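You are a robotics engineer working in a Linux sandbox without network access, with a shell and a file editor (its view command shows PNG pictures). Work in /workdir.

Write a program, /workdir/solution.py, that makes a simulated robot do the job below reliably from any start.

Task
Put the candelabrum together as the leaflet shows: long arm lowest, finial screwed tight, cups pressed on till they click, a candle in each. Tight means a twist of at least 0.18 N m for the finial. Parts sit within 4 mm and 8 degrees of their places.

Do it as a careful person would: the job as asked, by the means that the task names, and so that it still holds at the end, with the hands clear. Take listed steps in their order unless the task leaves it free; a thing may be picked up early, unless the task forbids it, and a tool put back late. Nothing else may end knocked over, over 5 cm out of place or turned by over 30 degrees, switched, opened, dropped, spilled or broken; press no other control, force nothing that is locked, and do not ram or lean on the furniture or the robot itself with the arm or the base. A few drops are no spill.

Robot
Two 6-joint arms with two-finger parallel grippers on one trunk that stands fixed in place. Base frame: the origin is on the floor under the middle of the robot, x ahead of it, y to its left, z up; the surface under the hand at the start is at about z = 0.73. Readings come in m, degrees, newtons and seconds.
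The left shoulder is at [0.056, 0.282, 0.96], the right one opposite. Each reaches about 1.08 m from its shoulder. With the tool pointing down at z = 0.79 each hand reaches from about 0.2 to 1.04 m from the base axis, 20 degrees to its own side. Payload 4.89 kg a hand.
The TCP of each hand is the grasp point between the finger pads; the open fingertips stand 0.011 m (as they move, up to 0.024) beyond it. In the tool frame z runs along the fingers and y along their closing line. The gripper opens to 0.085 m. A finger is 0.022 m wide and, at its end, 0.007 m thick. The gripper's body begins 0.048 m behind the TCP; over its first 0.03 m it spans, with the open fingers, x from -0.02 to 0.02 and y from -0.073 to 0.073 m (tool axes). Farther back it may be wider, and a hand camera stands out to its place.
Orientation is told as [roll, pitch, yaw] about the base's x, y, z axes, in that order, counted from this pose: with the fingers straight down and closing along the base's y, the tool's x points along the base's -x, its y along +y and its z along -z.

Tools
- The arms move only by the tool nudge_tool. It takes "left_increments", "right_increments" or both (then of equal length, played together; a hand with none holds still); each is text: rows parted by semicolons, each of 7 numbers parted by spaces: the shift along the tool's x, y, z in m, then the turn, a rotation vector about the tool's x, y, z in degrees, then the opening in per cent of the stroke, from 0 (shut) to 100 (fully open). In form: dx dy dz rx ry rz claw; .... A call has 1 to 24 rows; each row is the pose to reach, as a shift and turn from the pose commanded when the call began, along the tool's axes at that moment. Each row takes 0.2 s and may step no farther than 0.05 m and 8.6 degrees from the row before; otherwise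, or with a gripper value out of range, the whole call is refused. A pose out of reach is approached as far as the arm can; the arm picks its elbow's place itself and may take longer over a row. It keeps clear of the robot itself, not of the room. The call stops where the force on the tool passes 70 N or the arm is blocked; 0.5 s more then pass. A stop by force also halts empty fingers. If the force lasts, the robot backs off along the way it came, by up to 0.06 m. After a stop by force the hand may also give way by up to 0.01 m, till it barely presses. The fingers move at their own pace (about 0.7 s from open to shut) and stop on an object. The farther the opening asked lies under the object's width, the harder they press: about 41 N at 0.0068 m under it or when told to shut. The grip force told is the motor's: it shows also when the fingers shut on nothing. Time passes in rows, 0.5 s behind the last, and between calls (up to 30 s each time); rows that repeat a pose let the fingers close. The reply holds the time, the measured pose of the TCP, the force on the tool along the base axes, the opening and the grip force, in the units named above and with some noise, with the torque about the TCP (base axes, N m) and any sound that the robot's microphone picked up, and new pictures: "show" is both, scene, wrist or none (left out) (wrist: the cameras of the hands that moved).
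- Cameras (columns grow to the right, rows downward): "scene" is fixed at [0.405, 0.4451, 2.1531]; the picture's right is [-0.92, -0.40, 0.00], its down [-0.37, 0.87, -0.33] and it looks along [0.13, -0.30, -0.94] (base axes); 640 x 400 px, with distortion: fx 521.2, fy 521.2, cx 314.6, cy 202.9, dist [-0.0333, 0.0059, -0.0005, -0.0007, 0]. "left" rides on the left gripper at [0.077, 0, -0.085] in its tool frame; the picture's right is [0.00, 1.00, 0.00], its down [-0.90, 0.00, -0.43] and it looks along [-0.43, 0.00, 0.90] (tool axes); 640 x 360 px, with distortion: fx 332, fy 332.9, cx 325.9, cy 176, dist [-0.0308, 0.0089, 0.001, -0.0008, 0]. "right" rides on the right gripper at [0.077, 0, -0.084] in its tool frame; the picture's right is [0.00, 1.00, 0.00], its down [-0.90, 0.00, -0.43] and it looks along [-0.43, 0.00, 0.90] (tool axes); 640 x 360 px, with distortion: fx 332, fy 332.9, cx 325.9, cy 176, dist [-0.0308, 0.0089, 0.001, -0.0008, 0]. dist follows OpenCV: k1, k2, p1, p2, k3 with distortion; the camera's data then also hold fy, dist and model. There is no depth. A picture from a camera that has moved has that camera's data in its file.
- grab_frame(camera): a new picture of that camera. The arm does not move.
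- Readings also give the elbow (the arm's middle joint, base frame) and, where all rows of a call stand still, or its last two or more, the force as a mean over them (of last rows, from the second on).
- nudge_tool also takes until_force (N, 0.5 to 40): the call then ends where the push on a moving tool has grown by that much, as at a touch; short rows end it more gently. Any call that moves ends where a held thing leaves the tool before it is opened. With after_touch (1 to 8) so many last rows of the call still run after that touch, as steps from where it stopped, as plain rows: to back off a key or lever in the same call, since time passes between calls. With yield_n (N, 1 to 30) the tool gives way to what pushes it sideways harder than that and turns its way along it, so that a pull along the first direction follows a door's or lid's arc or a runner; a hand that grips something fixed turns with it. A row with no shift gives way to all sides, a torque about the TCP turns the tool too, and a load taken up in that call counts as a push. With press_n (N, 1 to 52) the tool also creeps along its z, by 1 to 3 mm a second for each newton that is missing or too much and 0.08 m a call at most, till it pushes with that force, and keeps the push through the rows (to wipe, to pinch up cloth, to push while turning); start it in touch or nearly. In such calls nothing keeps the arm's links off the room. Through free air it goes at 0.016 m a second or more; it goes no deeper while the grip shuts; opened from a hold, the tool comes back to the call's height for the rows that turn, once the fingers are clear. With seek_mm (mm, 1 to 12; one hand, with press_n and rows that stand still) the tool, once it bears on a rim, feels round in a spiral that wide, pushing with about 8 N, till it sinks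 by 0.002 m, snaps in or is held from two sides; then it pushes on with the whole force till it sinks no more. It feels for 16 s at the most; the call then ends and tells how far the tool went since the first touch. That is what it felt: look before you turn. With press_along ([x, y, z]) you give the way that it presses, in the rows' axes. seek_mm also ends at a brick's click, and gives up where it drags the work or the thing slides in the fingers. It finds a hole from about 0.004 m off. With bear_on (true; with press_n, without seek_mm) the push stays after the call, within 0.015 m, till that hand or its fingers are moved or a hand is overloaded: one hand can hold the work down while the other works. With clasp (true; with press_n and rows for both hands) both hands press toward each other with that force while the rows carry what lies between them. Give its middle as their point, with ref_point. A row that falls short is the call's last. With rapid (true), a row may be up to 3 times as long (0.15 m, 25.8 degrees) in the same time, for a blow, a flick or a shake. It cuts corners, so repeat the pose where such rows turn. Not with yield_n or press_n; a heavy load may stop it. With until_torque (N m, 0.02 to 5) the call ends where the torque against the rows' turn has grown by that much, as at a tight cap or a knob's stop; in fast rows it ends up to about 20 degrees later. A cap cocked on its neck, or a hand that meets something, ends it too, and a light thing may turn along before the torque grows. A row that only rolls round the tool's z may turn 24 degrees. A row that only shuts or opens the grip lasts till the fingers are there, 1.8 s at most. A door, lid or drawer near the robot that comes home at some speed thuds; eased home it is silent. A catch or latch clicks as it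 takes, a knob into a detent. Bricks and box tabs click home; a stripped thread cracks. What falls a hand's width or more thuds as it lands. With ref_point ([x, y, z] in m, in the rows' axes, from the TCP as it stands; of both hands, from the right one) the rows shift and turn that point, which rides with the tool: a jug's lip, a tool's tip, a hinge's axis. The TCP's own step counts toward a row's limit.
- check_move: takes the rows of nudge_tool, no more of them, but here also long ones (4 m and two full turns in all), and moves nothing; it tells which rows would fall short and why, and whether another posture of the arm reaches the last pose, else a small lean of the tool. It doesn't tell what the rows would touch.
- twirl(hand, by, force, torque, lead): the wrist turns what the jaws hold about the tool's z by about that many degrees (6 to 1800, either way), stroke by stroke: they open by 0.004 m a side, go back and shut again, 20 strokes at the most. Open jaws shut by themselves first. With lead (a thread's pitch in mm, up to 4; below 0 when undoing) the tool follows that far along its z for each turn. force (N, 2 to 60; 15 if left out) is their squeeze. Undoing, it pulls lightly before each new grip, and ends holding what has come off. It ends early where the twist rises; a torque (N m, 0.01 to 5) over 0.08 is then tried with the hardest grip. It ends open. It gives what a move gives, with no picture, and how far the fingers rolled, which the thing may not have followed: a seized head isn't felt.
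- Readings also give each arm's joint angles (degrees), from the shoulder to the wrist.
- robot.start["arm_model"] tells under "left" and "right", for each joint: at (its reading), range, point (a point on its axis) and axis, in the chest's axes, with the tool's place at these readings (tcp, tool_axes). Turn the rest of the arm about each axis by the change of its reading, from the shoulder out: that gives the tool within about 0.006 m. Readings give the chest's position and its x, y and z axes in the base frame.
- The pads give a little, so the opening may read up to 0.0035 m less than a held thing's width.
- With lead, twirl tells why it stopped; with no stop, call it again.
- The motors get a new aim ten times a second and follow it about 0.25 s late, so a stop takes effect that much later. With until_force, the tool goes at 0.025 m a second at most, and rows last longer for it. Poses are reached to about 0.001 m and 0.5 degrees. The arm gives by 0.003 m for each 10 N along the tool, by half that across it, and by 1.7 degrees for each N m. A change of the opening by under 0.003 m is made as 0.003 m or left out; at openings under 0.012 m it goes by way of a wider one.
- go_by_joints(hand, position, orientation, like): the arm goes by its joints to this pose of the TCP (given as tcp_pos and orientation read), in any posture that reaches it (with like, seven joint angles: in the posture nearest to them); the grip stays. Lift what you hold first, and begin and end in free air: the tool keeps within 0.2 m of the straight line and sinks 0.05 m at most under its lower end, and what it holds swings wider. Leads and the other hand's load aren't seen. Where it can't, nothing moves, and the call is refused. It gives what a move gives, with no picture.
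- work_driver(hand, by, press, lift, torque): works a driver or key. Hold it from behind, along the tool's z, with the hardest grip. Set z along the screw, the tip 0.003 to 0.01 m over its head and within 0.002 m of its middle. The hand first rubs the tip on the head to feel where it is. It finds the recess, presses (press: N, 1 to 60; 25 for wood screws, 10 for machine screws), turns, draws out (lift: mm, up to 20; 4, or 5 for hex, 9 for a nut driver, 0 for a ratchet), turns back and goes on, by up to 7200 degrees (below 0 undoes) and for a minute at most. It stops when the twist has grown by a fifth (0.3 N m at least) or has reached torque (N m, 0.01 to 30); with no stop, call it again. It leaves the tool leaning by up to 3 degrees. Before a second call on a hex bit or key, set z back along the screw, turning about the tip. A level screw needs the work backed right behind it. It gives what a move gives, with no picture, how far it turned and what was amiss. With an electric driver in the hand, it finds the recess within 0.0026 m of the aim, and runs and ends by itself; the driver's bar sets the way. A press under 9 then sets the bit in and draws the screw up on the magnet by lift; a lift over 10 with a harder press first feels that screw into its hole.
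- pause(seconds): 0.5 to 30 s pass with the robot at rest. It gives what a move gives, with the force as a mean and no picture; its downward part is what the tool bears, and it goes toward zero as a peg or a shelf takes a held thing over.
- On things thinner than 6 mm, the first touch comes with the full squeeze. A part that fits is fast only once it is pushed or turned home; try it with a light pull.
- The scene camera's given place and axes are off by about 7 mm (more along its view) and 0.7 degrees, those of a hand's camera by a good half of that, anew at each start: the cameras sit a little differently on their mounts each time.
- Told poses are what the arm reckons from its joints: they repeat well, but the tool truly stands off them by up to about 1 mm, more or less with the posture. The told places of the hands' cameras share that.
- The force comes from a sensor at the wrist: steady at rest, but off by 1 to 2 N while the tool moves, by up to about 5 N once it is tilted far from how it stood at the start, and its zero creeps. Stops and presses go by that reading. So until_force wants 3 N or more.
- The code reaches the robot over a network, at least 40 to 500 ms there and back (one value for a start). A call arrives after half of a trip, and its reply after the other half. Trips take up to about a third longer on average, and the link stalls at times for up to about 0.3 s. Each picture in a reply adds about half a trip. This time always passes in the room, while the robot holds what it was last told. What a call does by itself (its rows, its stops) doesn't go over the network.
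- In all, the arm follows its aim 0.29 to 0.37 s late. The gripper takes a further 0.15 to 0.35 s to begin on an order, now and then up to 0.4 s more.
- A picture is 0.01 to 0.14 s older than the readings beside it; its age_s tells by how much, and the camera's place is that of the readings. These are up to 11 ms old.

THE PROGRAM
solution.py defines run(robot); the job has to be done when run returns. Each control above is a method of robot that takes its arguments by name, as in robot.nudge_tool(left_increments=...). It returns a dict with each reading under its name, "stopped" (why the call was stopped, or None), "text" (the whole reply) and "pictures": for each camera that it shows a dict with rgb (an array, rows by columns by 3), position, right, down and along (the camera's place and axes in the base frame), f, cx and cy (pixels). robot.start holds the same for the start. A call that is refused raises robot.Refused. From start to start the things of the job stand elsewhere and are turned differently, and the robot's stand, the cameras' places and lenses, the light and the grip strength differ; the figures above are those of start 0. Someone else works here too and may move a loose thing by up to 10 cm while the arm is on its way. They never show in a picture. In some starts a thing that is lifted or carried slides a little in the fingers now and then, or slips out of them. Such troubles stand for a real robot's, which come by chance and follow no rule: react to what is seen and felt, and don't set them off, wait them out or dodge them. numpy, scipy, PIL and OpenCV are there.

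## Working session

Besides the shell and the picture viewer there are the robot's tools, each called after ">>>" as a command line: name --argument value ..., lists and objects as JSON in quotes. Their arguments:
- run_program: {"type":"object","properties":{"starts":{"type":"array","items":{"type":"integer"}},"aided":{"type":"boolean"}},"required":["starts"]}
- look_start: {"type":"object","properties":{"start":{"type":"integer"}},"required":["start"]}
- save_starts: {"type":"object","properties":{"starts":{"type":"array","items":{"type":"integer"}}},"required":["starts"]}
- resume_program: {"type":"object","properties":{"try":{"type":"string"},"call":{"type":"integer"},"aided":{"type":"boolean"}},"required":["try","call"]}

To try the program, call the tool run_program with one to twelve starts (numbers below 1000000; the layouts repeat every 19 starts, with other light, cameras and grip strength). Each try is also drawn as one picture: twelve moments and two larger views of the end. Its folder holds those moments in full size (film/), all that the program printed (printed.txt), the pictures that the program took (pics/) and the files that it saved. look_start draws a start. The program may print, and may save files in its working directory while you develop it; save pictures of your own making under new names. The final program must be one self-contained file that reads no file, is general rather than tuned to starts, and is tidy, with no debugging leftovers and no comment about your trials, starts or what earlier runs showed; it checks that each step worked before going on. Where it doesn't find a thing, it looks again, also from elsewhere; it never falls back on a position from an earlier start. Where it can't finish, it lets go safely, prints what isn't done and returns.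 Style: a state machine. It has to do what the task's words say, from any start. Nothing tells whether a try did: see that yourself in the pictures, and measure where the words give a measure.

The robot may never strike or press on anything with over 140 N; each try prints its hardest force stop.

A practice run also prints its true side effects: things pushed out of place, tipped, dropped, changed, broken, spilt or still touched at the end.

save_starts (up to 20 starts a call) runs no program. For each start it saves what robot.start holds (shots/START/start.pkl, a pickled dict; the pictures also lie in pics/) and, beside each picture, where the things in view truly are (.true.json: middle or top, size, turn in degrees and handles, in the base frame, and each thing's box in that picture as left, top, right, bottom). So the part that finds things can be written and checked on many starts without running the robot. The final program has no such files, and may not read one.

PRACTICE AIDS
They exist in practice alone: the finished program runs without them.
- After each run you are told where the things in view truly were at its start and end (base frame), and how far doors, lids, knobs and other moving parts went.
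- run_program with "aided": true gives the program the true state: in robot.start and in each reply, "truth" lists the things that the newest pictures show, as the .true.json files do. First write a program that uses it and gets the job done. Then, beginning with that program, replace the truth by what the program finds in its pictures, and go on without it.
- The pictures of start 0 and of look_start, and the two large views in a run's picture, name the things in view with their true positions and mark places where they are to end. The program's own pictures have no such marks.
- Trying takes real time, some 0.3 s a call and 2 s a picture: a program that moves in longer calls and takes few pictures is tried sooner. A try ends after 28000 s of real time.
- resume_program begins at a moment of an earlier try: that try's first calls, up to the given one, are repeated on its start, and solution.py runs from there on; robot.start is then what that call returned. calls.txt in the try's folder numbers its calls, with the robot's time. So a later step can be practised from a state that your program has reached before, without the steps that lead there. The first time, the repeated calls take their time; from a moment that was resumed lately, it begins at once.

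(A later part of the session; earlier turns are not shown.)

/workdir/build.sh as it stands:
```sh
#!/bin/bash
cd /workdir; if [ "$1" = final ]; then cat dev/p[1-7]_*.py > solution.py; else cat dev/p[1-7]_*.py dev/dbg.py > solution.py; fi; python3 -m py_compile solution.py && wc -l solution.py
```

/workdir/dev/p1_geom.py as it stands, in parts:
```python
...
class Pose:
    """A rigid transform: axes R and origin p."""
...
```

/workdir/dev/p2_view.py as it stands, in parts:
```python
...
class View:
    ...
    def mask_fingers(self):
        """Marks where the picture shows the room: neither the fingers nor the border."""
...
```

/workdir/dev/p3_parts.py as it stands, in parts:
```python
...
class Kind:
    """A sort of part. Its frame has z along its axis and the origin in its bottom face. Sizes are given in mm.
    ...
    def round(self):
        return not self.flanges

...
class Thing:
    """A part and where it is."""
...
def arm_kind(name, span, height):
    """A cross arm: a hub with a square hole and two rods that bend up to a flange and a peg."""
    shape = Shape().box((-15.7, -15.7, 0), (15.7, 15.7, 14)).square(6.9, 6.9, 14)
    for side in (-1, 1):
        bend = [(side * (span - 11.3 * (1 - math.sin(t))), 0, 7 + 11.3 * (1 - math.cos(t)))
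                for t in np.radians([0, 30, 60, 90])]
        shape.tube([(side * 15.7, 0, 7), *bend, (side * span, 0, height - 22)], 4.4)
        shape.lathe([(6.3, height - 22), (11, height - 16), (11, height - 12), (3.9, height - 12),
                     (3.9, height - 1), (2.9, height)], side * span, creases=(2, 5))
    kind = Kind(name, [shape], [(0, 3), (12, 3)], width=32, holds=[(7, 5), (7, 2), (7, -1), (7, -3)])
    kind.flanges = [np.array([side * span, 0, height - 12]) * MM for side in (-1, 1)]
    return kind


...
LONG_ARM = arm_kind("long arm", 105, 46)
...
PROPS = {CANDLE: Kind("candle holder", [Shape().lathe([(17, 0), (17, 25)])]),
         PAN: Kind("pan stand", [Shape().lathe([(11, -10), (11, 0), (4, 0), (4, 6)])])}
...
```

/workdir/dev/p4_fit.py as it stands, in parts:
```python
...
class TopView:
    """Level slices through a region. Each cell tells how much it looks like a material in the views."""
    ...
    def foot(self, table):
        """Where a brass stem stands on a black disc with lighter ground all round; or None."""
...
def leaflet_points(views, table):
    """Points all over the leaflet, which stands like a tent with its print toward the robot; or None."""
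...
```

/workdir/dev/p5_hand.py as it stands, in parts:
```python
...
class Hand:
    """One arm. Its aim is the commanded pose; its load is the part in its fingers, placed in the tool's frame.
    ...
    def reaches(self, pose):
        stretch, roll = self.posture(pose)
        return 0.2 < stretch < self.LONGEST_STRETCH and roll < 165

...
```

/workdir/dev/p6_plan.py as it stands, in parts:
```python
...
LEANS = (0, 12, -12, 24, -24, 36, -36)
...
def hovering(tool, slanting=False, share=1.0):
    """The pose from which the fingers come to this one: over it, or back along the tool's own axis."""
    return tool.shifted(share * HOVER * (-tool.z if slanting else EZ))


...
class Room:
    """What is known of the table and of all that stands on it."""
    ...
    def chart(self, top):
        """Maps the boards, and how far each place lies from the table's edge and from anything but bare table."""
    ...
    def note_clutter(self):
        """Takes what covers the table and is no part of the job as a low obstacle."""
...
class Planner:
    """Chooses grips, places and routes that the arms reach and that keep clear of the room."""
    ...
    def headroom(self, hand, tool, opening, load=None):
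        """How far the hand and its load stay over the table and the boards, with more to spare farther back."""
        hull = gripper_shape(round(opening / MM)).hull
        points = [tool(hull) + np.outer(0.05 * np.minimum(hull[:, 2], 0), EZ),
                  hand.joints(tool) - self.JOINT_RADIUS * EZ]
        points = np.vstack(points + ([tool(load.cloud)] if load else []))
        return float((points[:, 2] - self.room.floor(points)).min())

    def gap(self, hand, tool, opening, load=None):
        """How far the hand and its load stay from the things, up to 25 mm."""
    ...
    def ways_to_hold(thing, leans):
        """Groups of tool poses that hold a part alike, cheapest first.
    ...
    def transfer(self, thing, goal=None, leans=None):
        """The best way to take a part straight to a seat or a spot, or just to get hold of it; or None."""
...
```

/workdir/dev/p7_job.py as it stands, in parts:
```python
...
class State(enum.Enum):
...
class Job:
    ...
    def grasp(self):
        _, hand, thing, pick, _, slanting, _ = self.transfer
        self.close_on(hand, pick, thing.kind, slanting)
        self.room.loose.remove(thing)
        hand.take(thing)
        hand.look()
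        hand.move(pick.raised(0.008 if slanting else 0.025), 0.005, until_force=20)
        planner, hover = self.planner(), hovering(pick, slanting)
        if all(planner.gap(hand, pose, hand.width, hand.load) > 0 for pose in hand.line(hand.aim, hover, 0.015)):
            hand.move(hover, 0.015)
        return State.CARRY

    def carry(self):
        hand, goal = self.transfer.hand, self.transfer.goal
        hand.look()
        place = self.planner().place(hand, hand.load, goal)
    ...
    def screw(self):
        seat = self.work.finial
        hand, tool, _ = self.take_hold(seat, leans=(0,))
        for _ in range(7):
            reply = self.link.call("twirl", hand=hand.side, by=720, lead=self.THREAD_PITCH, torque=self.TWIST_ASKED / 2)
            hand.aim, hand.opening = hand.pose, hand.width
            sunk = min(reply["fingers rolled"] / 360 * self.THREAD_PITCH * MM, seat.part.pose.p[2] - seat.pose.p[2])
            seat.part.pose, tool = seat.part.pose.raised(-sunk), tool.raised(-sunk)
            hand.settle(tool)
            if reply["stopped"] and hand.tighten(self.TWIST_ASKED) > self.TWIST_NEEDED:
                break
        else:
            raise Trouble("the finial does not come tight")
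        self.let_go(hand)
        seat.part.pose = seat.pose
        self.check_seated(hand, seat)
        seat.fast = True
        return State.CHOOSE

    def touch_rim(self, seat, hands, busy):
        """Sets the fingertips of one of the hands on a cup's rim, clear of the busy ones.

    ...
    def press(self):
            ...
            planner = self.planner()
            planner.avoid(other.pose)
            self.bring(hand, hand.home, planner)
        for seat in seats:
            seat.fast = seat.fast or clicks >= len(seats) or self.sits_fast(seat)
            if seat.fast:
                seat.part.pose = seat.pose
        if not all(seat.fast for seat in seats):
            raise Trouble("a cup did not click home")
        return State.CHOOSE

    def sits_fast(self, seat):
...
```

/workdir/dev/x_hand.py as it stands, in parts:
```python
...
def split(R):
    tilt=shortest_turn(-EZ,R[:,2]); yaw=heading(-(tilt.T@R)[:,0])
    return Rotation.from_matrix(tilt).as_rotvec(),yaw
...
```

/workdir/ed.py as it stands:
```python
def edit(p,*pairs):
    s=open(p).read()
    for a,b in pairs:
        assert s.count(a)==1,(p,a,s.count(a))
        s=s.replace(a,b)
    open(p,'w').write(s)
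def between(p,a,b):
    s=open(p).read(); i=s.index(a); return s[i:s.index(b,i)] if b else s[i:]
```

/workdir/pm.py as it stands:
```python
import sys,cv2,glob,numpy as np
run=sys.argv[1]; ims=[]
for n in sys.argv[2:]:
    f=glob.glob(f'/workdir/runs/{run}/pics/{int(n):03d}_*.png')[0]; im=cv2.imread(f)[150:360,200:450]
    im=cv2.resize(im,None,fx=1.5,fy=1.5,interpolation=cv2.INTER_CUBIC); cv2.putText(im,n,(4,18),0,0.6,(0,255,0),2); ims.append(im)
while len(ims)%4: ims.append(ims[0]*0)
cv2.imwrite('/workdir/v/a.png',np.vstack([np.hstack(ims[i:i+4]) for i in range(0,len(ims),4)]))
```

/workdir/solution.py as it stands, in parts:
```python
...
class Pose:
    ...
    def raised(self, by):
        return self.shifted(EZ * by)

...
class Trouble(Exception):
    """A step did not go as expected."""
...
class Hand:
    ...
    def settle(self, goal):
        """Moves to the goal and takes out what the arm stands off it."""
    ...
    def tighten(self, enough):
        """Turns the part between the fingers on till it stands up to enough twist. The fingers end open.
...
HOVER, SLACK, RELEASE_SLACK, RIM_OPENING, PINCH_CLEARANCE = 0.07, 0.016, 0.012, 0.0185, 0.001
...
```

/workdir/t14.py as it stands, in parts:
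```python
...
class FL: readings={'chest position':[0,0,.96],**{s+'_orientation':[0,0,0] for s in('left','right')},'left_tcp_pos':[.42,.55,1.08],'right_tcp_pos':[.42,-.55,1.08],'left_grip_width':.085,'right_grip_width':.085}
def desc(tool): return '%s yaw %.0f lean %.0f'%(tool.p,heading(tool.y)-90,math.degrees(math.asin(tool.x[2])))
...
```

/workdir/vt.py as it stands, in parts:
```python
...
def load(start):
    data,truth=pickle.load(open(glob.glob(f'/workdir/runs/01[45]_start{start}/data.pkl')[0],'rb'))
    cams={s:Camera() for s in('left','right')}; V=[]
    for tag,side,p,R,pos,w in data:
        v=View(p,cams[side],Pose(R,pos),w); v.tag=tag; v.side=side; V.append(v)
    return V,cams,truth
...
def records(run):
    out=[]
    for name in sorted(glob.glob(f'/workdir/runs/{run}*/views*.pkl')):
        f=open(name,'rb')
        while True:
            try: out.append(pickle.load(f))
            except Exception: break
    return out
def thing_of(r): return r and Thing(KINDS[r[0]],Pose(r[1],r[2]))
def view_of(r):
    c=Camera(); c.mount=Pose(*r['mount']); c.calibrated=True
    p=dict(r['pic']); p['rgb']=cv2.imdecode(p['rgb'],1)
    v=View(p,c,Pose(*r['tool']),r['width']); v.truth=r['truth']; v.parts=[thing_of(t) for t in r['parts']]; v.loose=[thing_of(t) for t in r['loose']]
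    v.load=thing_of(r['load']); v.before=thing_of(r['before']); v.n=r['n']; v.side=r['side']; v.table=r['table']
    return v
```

View /workdir/v/a.png

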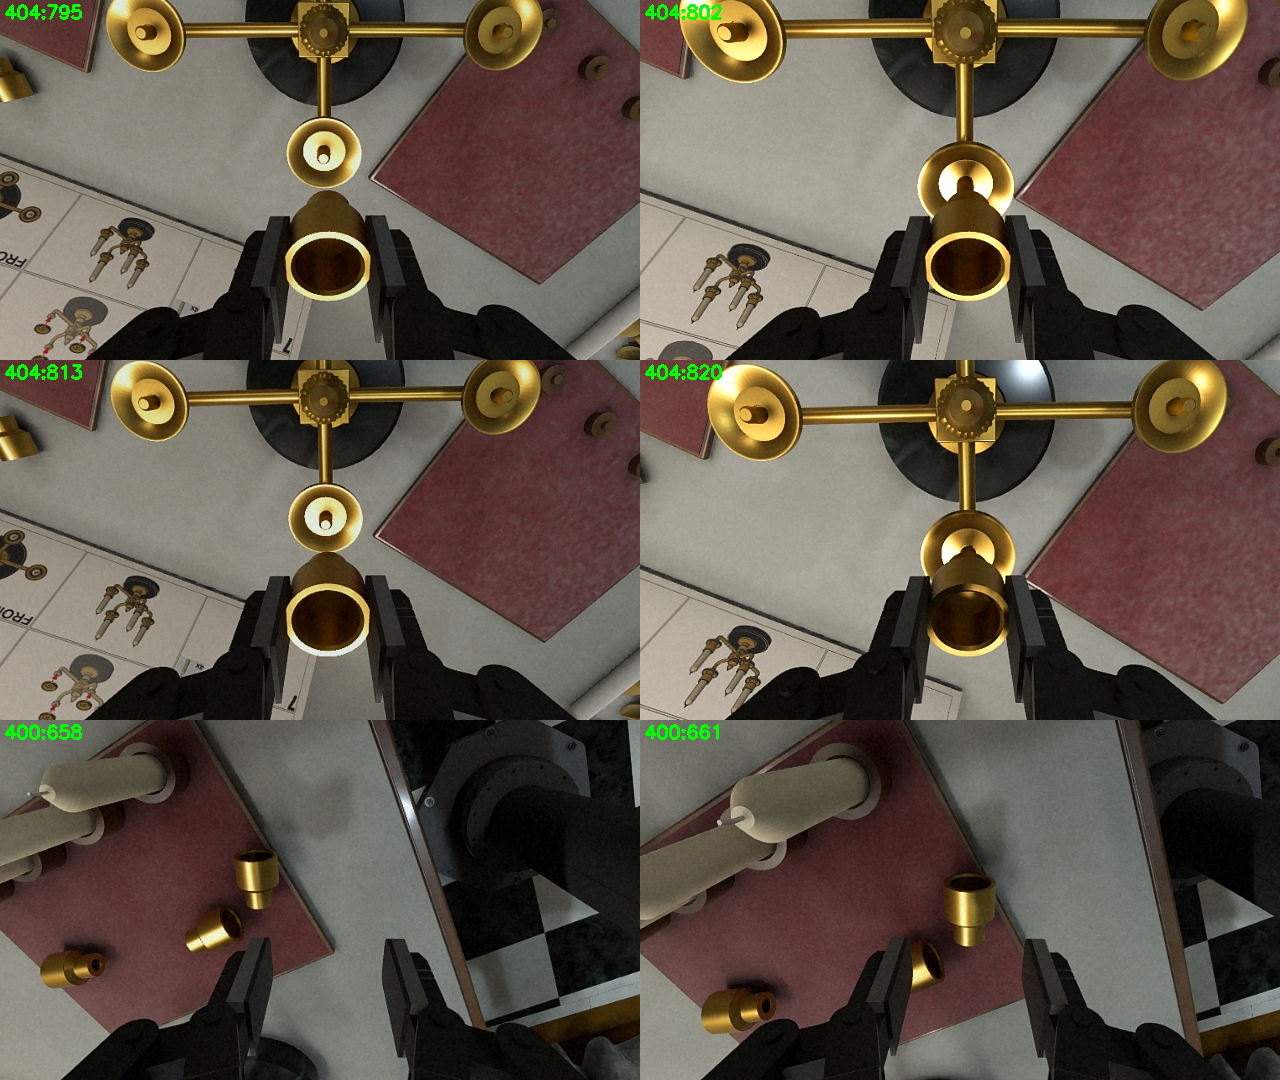

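```bash
cd /workdir && python3 pm.py 031_start404 786 790 795 802 813 820 && cat > t23.py <<'EOF'
from t14 import *
R=records('032_start404')
for first,after in ((28,62),(68,101)):
    V=[view_of(R[k]) for k in range(first,first+18)]
    a=next(r for r in R[first:] if r['state']!='SURVEY')
    for v in V:
        v.camera.mount=Pose(*[r for r in R[:a['n']+1] if r['side']==v.side][-1]['mount']); v.mask_fingers()
    room=Room(); room.table=a['table']; room.candelabrum.foot.part=thing_of(a['parts'][0]); room.loose=[thing_of(t) for t in a['loose']]
    room.props=[Thing(PROPS[t.kind],t.pose) for t in room.loose if t.kind in PROPS]
    room.chart(TopView(V,room.CENTRE,room.HALF_SIZE)); room.leaflet=leaflet_points(V,room.table); room.note_clutter()
    hands=[Hand(FL,x) for x in('left','right')]
    t=next(t for t in room.loose if t.kind is LONG_ARM); P=Planner(room,hands,t)
    L=room.leaflet[:len(room.leaflet)//2]
    print(first,a['n'],'leaflet',L[0],L[27],L[-28],L[-1],'clutter',len(room.clutter),cdist(room.clutter,[t.middle]).min() if len(room.clutter) else None)
    print(' transfer',P.transfer(t) and P.transfer(t).cost, P.transfer(t,room.candelabrum.arms[0]) and 1)
    for h in P.ways_to_hold(t,LEANS)[:14]:
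        for hand in hands:
            for tool in h.tools:
                if hand.reaches(tool): print('  ',round(h.cost,1),hand.side,desc(tool),'hover reach',hand.reaches(hovering(tool)),'head %.1f'%(1000*P.headroom(hand,tool,.032)),'gaps',[round(1000*P.gap(hand,hovering(tool,False,s),.048),1) for s in(0,.35,.7,1)])
EOF
OMP_NUM_THREADS=1 python3 t23.py 2>&1 | cut -c1-200 | head -70
```

```text
28 63 leaflet [ 1.017 -0.364  0.731] [ 1.168 -0.358  1.001] [1.002 0.056 0.731] [1.153 0.062 1.001] clutter 351 0.33903619152378844
 transfer 7.159251627385834 1
   1.2 left [0.903 0.116 0.756] yaw -256 lean 9 hover reach True head -5.8 gaps [25.0, 25.0, 25.0, 25.0]
   1.2 left [0.903 0.116 0.756] yaw -76 lean -9 hover reach True head -5.8 gaps [25.0, 25.0, 25.0, 25.0]
   2.4 left [0.902 0.119 0.755] yaw -256 lean 21 hover reach True head -7.5 gaps [25.0, 25.0, 25.0, 25.0]
   2.4 left [0.902 0.119 0.755] yaw -76 lean -21 hover reach True head -7.5 gaps [25.0, 25.0, 25.0, 25.0]
   2.7 left [0.903 0.116 0.759] yaw -256 lean 9 hover reach True head -2.8 gaps [25.0, 25.0, 25.0, 25.0]
   2.7 left [0.903 0.116 0.759] yaw -76 lean -9 hover reach True head -2.8 gaps [25.0, 25.0, 25.0, 25.0]
   3.6 left [0.901 0.122 0.754] yaw -256 lean 33 hover reach True head -7.3 gaps [25.0, 25.0, 25.0, 25.0]
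   3.6 left [0.901 0.122 0.754] yaw -76 lean -33 hover reach True head -7.3 gaps [25.0, 25.0, 25.0, 25.0]
   3.9 left [0.902 0.12  0.758] yaw -256 lean 21 hover reach True head -4.9 gaps [25.0, 25.0, 25.0, 25.0]
   3.9 left [0.902 0.12  0.758] yaw -76 lean -21 hover reach True head -4.9 gaps [25.0, 25.0, 25.0, 25.0]
   4.2 left [0.903 0.117 0.762] yaw -256 lean 9 hover reach True head 0.1 gaps [25.0, 25.0, 25.0, 25.0]
68 101 leaflet [1.003 0.057 0.731] [1.16  0.062 1.001] [ 1.015 -0.362  0.731] [ 1.172 -0.358  1.001] clutter 357 0.3289673173683126
 transfer 5.597558111920788 1
   0.0 left [0.904 0.112 0.756] yaw -256 lean -3 hover reach False head 0.9 gaps [25.0, 25.0, 25.0, 25.0]
   0.0 left [0.904 0.112 0.756] yaw -76 lean 3 hover reach False head 0.9 gaps [25.0, 25.0, 25.0, 25.0]
   1.2 left [0.903 0.116 0.756] yaw -256 lean 9 hover reach True head -0.6 gaps [25.0, 25.0, 25.0, 25.0]
   1.2 left [0.903 0.116 0.756] yaw -76 lean -9 hover reach True head -0.6 gaps [25.0, 25.0, 25.0, 25.0]
   1.5 left [0.904 0.112 0.759] yaw -256 lean -3 hover reach False head 3.9 gaps [25.0, 25.0, 25.0, 25.0]
   1.5 left [0.904 0.112 0.759] yaw -76 lean 3 hover reach False head 3.9 gaps [25.0, 25.0, 25.0, 25.0]
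   2.4 left [0.902 0.119 0.755] yaw -256 lean 21 hover reach True head -2.4 gaps [25.0, 25.0, 25.0, 25.0]
   2.4 left [0.902 0.119 0.755] yaw -76 lean -21 hover reach True head -2.4 gaps [25.0, 25.0, 25.0, 25.0]
   2.7 left [0.903 0.116 0.759] yaw -256 lean 9 hover reach True head 2.3 gaps [25.0, 25.0, 25.0, 25.0]
   2.7 left [0.903 0.116 0.759] yaw -76 lean -9 hover reach True head 2.3 gaps [25.0, 25.0, 25.0, 25.0]
   3.0 left [0.905 0.112 0.762] yaw -256 lean -3 hover reach False head 6.9 gaps [25.0, 25.0, 25.0, 25.0]
   3.0 left [0.905 0.112 0.762] yaw -76 lean 3 hover reach False head 6.9 gaps [25.0, 25.0, 25.0, 25.0]
   3.6 left [0.902 0.123 0.753] yaw -256 lean 33 hover reach True head -4.0 gaps [25.0, 25.0, 25.0, 25.0]
   3.6 left [0.902 0.123 0.753] yaw -76 lean -33 hover reach True head -4.0 gaps [25.0, 25.0, 25.0, 25.0]
   3.9 left [0.902 0.12  0.758] yaw -256 lean 21 hover reach True head 0.4 gaps [25.0, 25.0, 25.0, 25.0]
   3.9 left [0.902 0.12  0.758] yaw -76 lean -21 hover reach True head 0.4 gaps [25.0, 25.0, 25.0, 25.0]
   4.2 left [0.903 0.117 0.762] yaw -256 lean 9 hover reach True head 5.3 gaps [25.0, 25.0, 25.0, 25.0]
```

View /workdir/v/a.png

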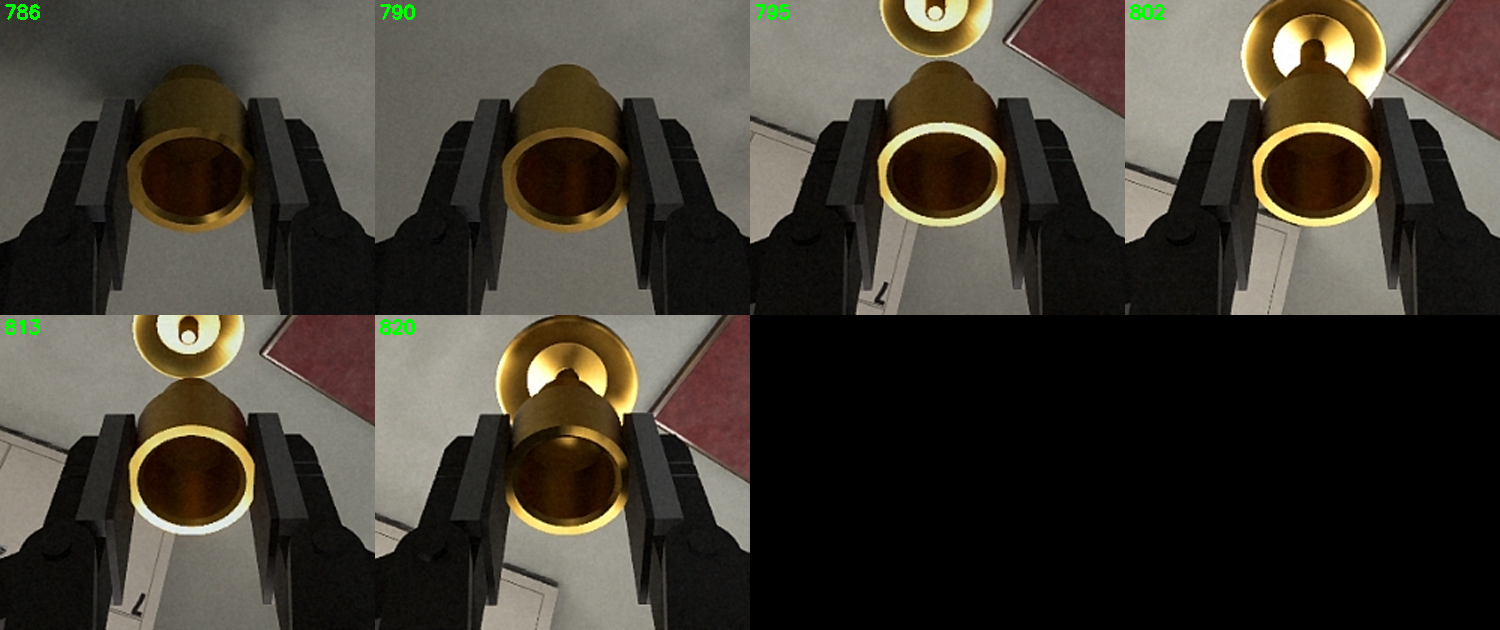

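```bash
cd /workdir && python3 - <<'EOF'
import json,glob,numpy as np,cv2
run='031_start400'
fs=sorted(glob.glob(f'/workdir/runs/{run}/pics/*_right.json'),key=lambda f:int(f.split('/')[-1].split('_')[0]))
ims=[]
for f in fs:
    n=int(f.split('/')[-1].split('_')[0]); d=json.load(open(f))
    if not 655<n<1150: continue
    q=np.array([d['right'],d['down'],d['along']])@(np.array([0.451,-0.296,0.752])-d['position'])
    u,v=q[:2]/q[2]*d['f']+[d['cx'],d['cy']]
    if q[2]>0 and 90<u<550 and 30<v<260:
        im=cv2.imread(f[:-4]+'png'); cv2.circle(im,(int(u),int(v)),3,(0,255,0),-1); x0=int(np.clip(u-160,0,320)); y0=int(np.clip(v-120,0,120)); im=im[y0:y0+240,x0:x0+320].copy(); cv2.putText(im,str(n),(4,18),0,0.6,(0,255,0),2); ims.append(im); print(n,d['position'],d['along'])
ims=ims[:12]
while len(ims)%4: ims.append(ims[0]*0)
cv2.imwrite('/workdir/v/a.png',np.vstack([np.hstack(ims[i:i+4]) for i in range(0,len(ims),4)]))
EOF
```

```text
658 [0.3692, -0.3567, 0.9642] [0.1768, 0.3887, -0.9043]
661 [0.4149, -0.3775, 0.9195] [0.1767, 0.3883, -0.9044]
681 [0.3306, -0.5939, 1.1246] [0.3901, 0.1834, -0.9023]
696 [0.3307, -0.3737, 1.1251] [0.3895, 0.183, -0.9027]
699 [0.3296, -0.1538, 1.1252] [0.3898, 0.1825, -0.9026]
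760 [0.4311, 0.0015, 1.1457] [0.4239, -0.2669, -0.8655]
866 [0.3719, -0.2816, 0.7895] [0.8755, 0.0618, -0.4793]
876 [0.5398, -0.5366, 0.9514] [0.0003, 0.4816, -0.8764]
938 [0.7471, -0.267, 0.9548] [-0.5212, 0.1301, -0.8434]
1021 [0.457, -0.4161, 0.9824] [-0.0729, 0.2214, -0.9725]
1083 [0.5388, -0.5348, 0.9504] [0.0036, 0.4712, -0.882]
```

View /workdir/v/a.png

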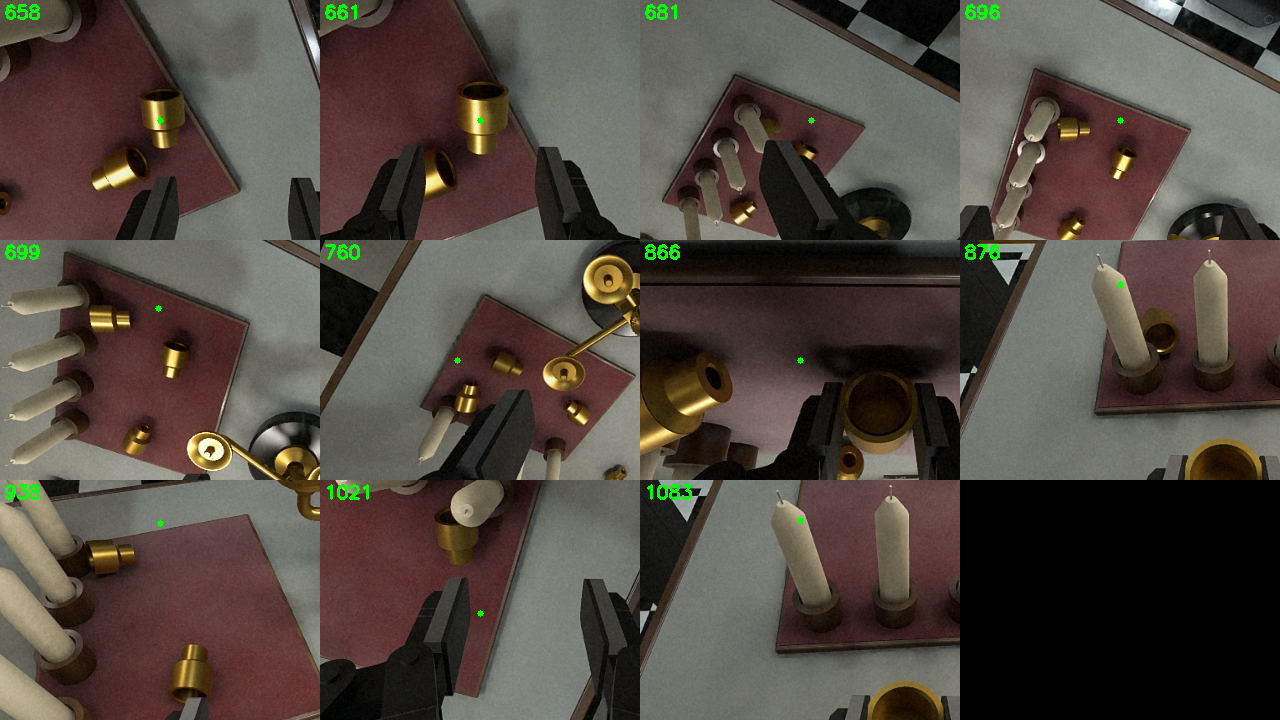

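```bash
cd /workdir && python3 - <<'EOF'
from ed import *
edit('dev/p7_job.py',
("""                return State.CARRY
            hand.settle(tool.raised(depth + 0.012))
""","""                return State.CARRY
            if nudge and not hand.reaches(tool.raised(HOVER)):
                continue
            hand.settle(tool.raised(depth + 0.012))
"""),
("""            if reply["stopped"] and hand.tighten(self.TWIST_ASKED) > self.TWIST_NEEDED:
                break
""","""            twist = hand.tighten(self.TWIST_ASKED) if reply["stopped"] else 0.0
            if twist > self.TWIST_NEEDED:
                break
"""),
("""        seat.fast = True
        return State.CHOOSE

    def touch_rim""","""        seat.fast = True
        print(f"The finial is tight: it bears a twist of {twist:.2f} N m.")
        return State.CHOOSE

    def touch_rim"""),
("""            raise Trouble("a cup did not click home")
""","""            raise Trouble("a cup did not click home")
        print(f"Cups pressed home on the {seats[0].carrier.kind.name}: {len(seats)}; clicks: {clicks}.")
"""))
edit('dev/p3_parts.py',("""    kind = Kind(name, [shape], [(0, 3), (12, 3)], width=32, holds=[(7, 5), (7, 2), (7, -1), (7, -3)])""",
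"""    kind = Kind(name, [shape], [(0, 3), (12, 3)], width=32, holds=[(7, 5), (7, 2), (7, -1), (7, -3), (7, -4)])"""))
EOF
./build.sh final; awk 'length>120{print FILENAME": "FNR": "length}' solution.py; grep -nE "DBG|hook|pickle|open\(|truth" solution.py; cp solution.py old/sol_033_final.py
```

```text
2130 solution.py
```

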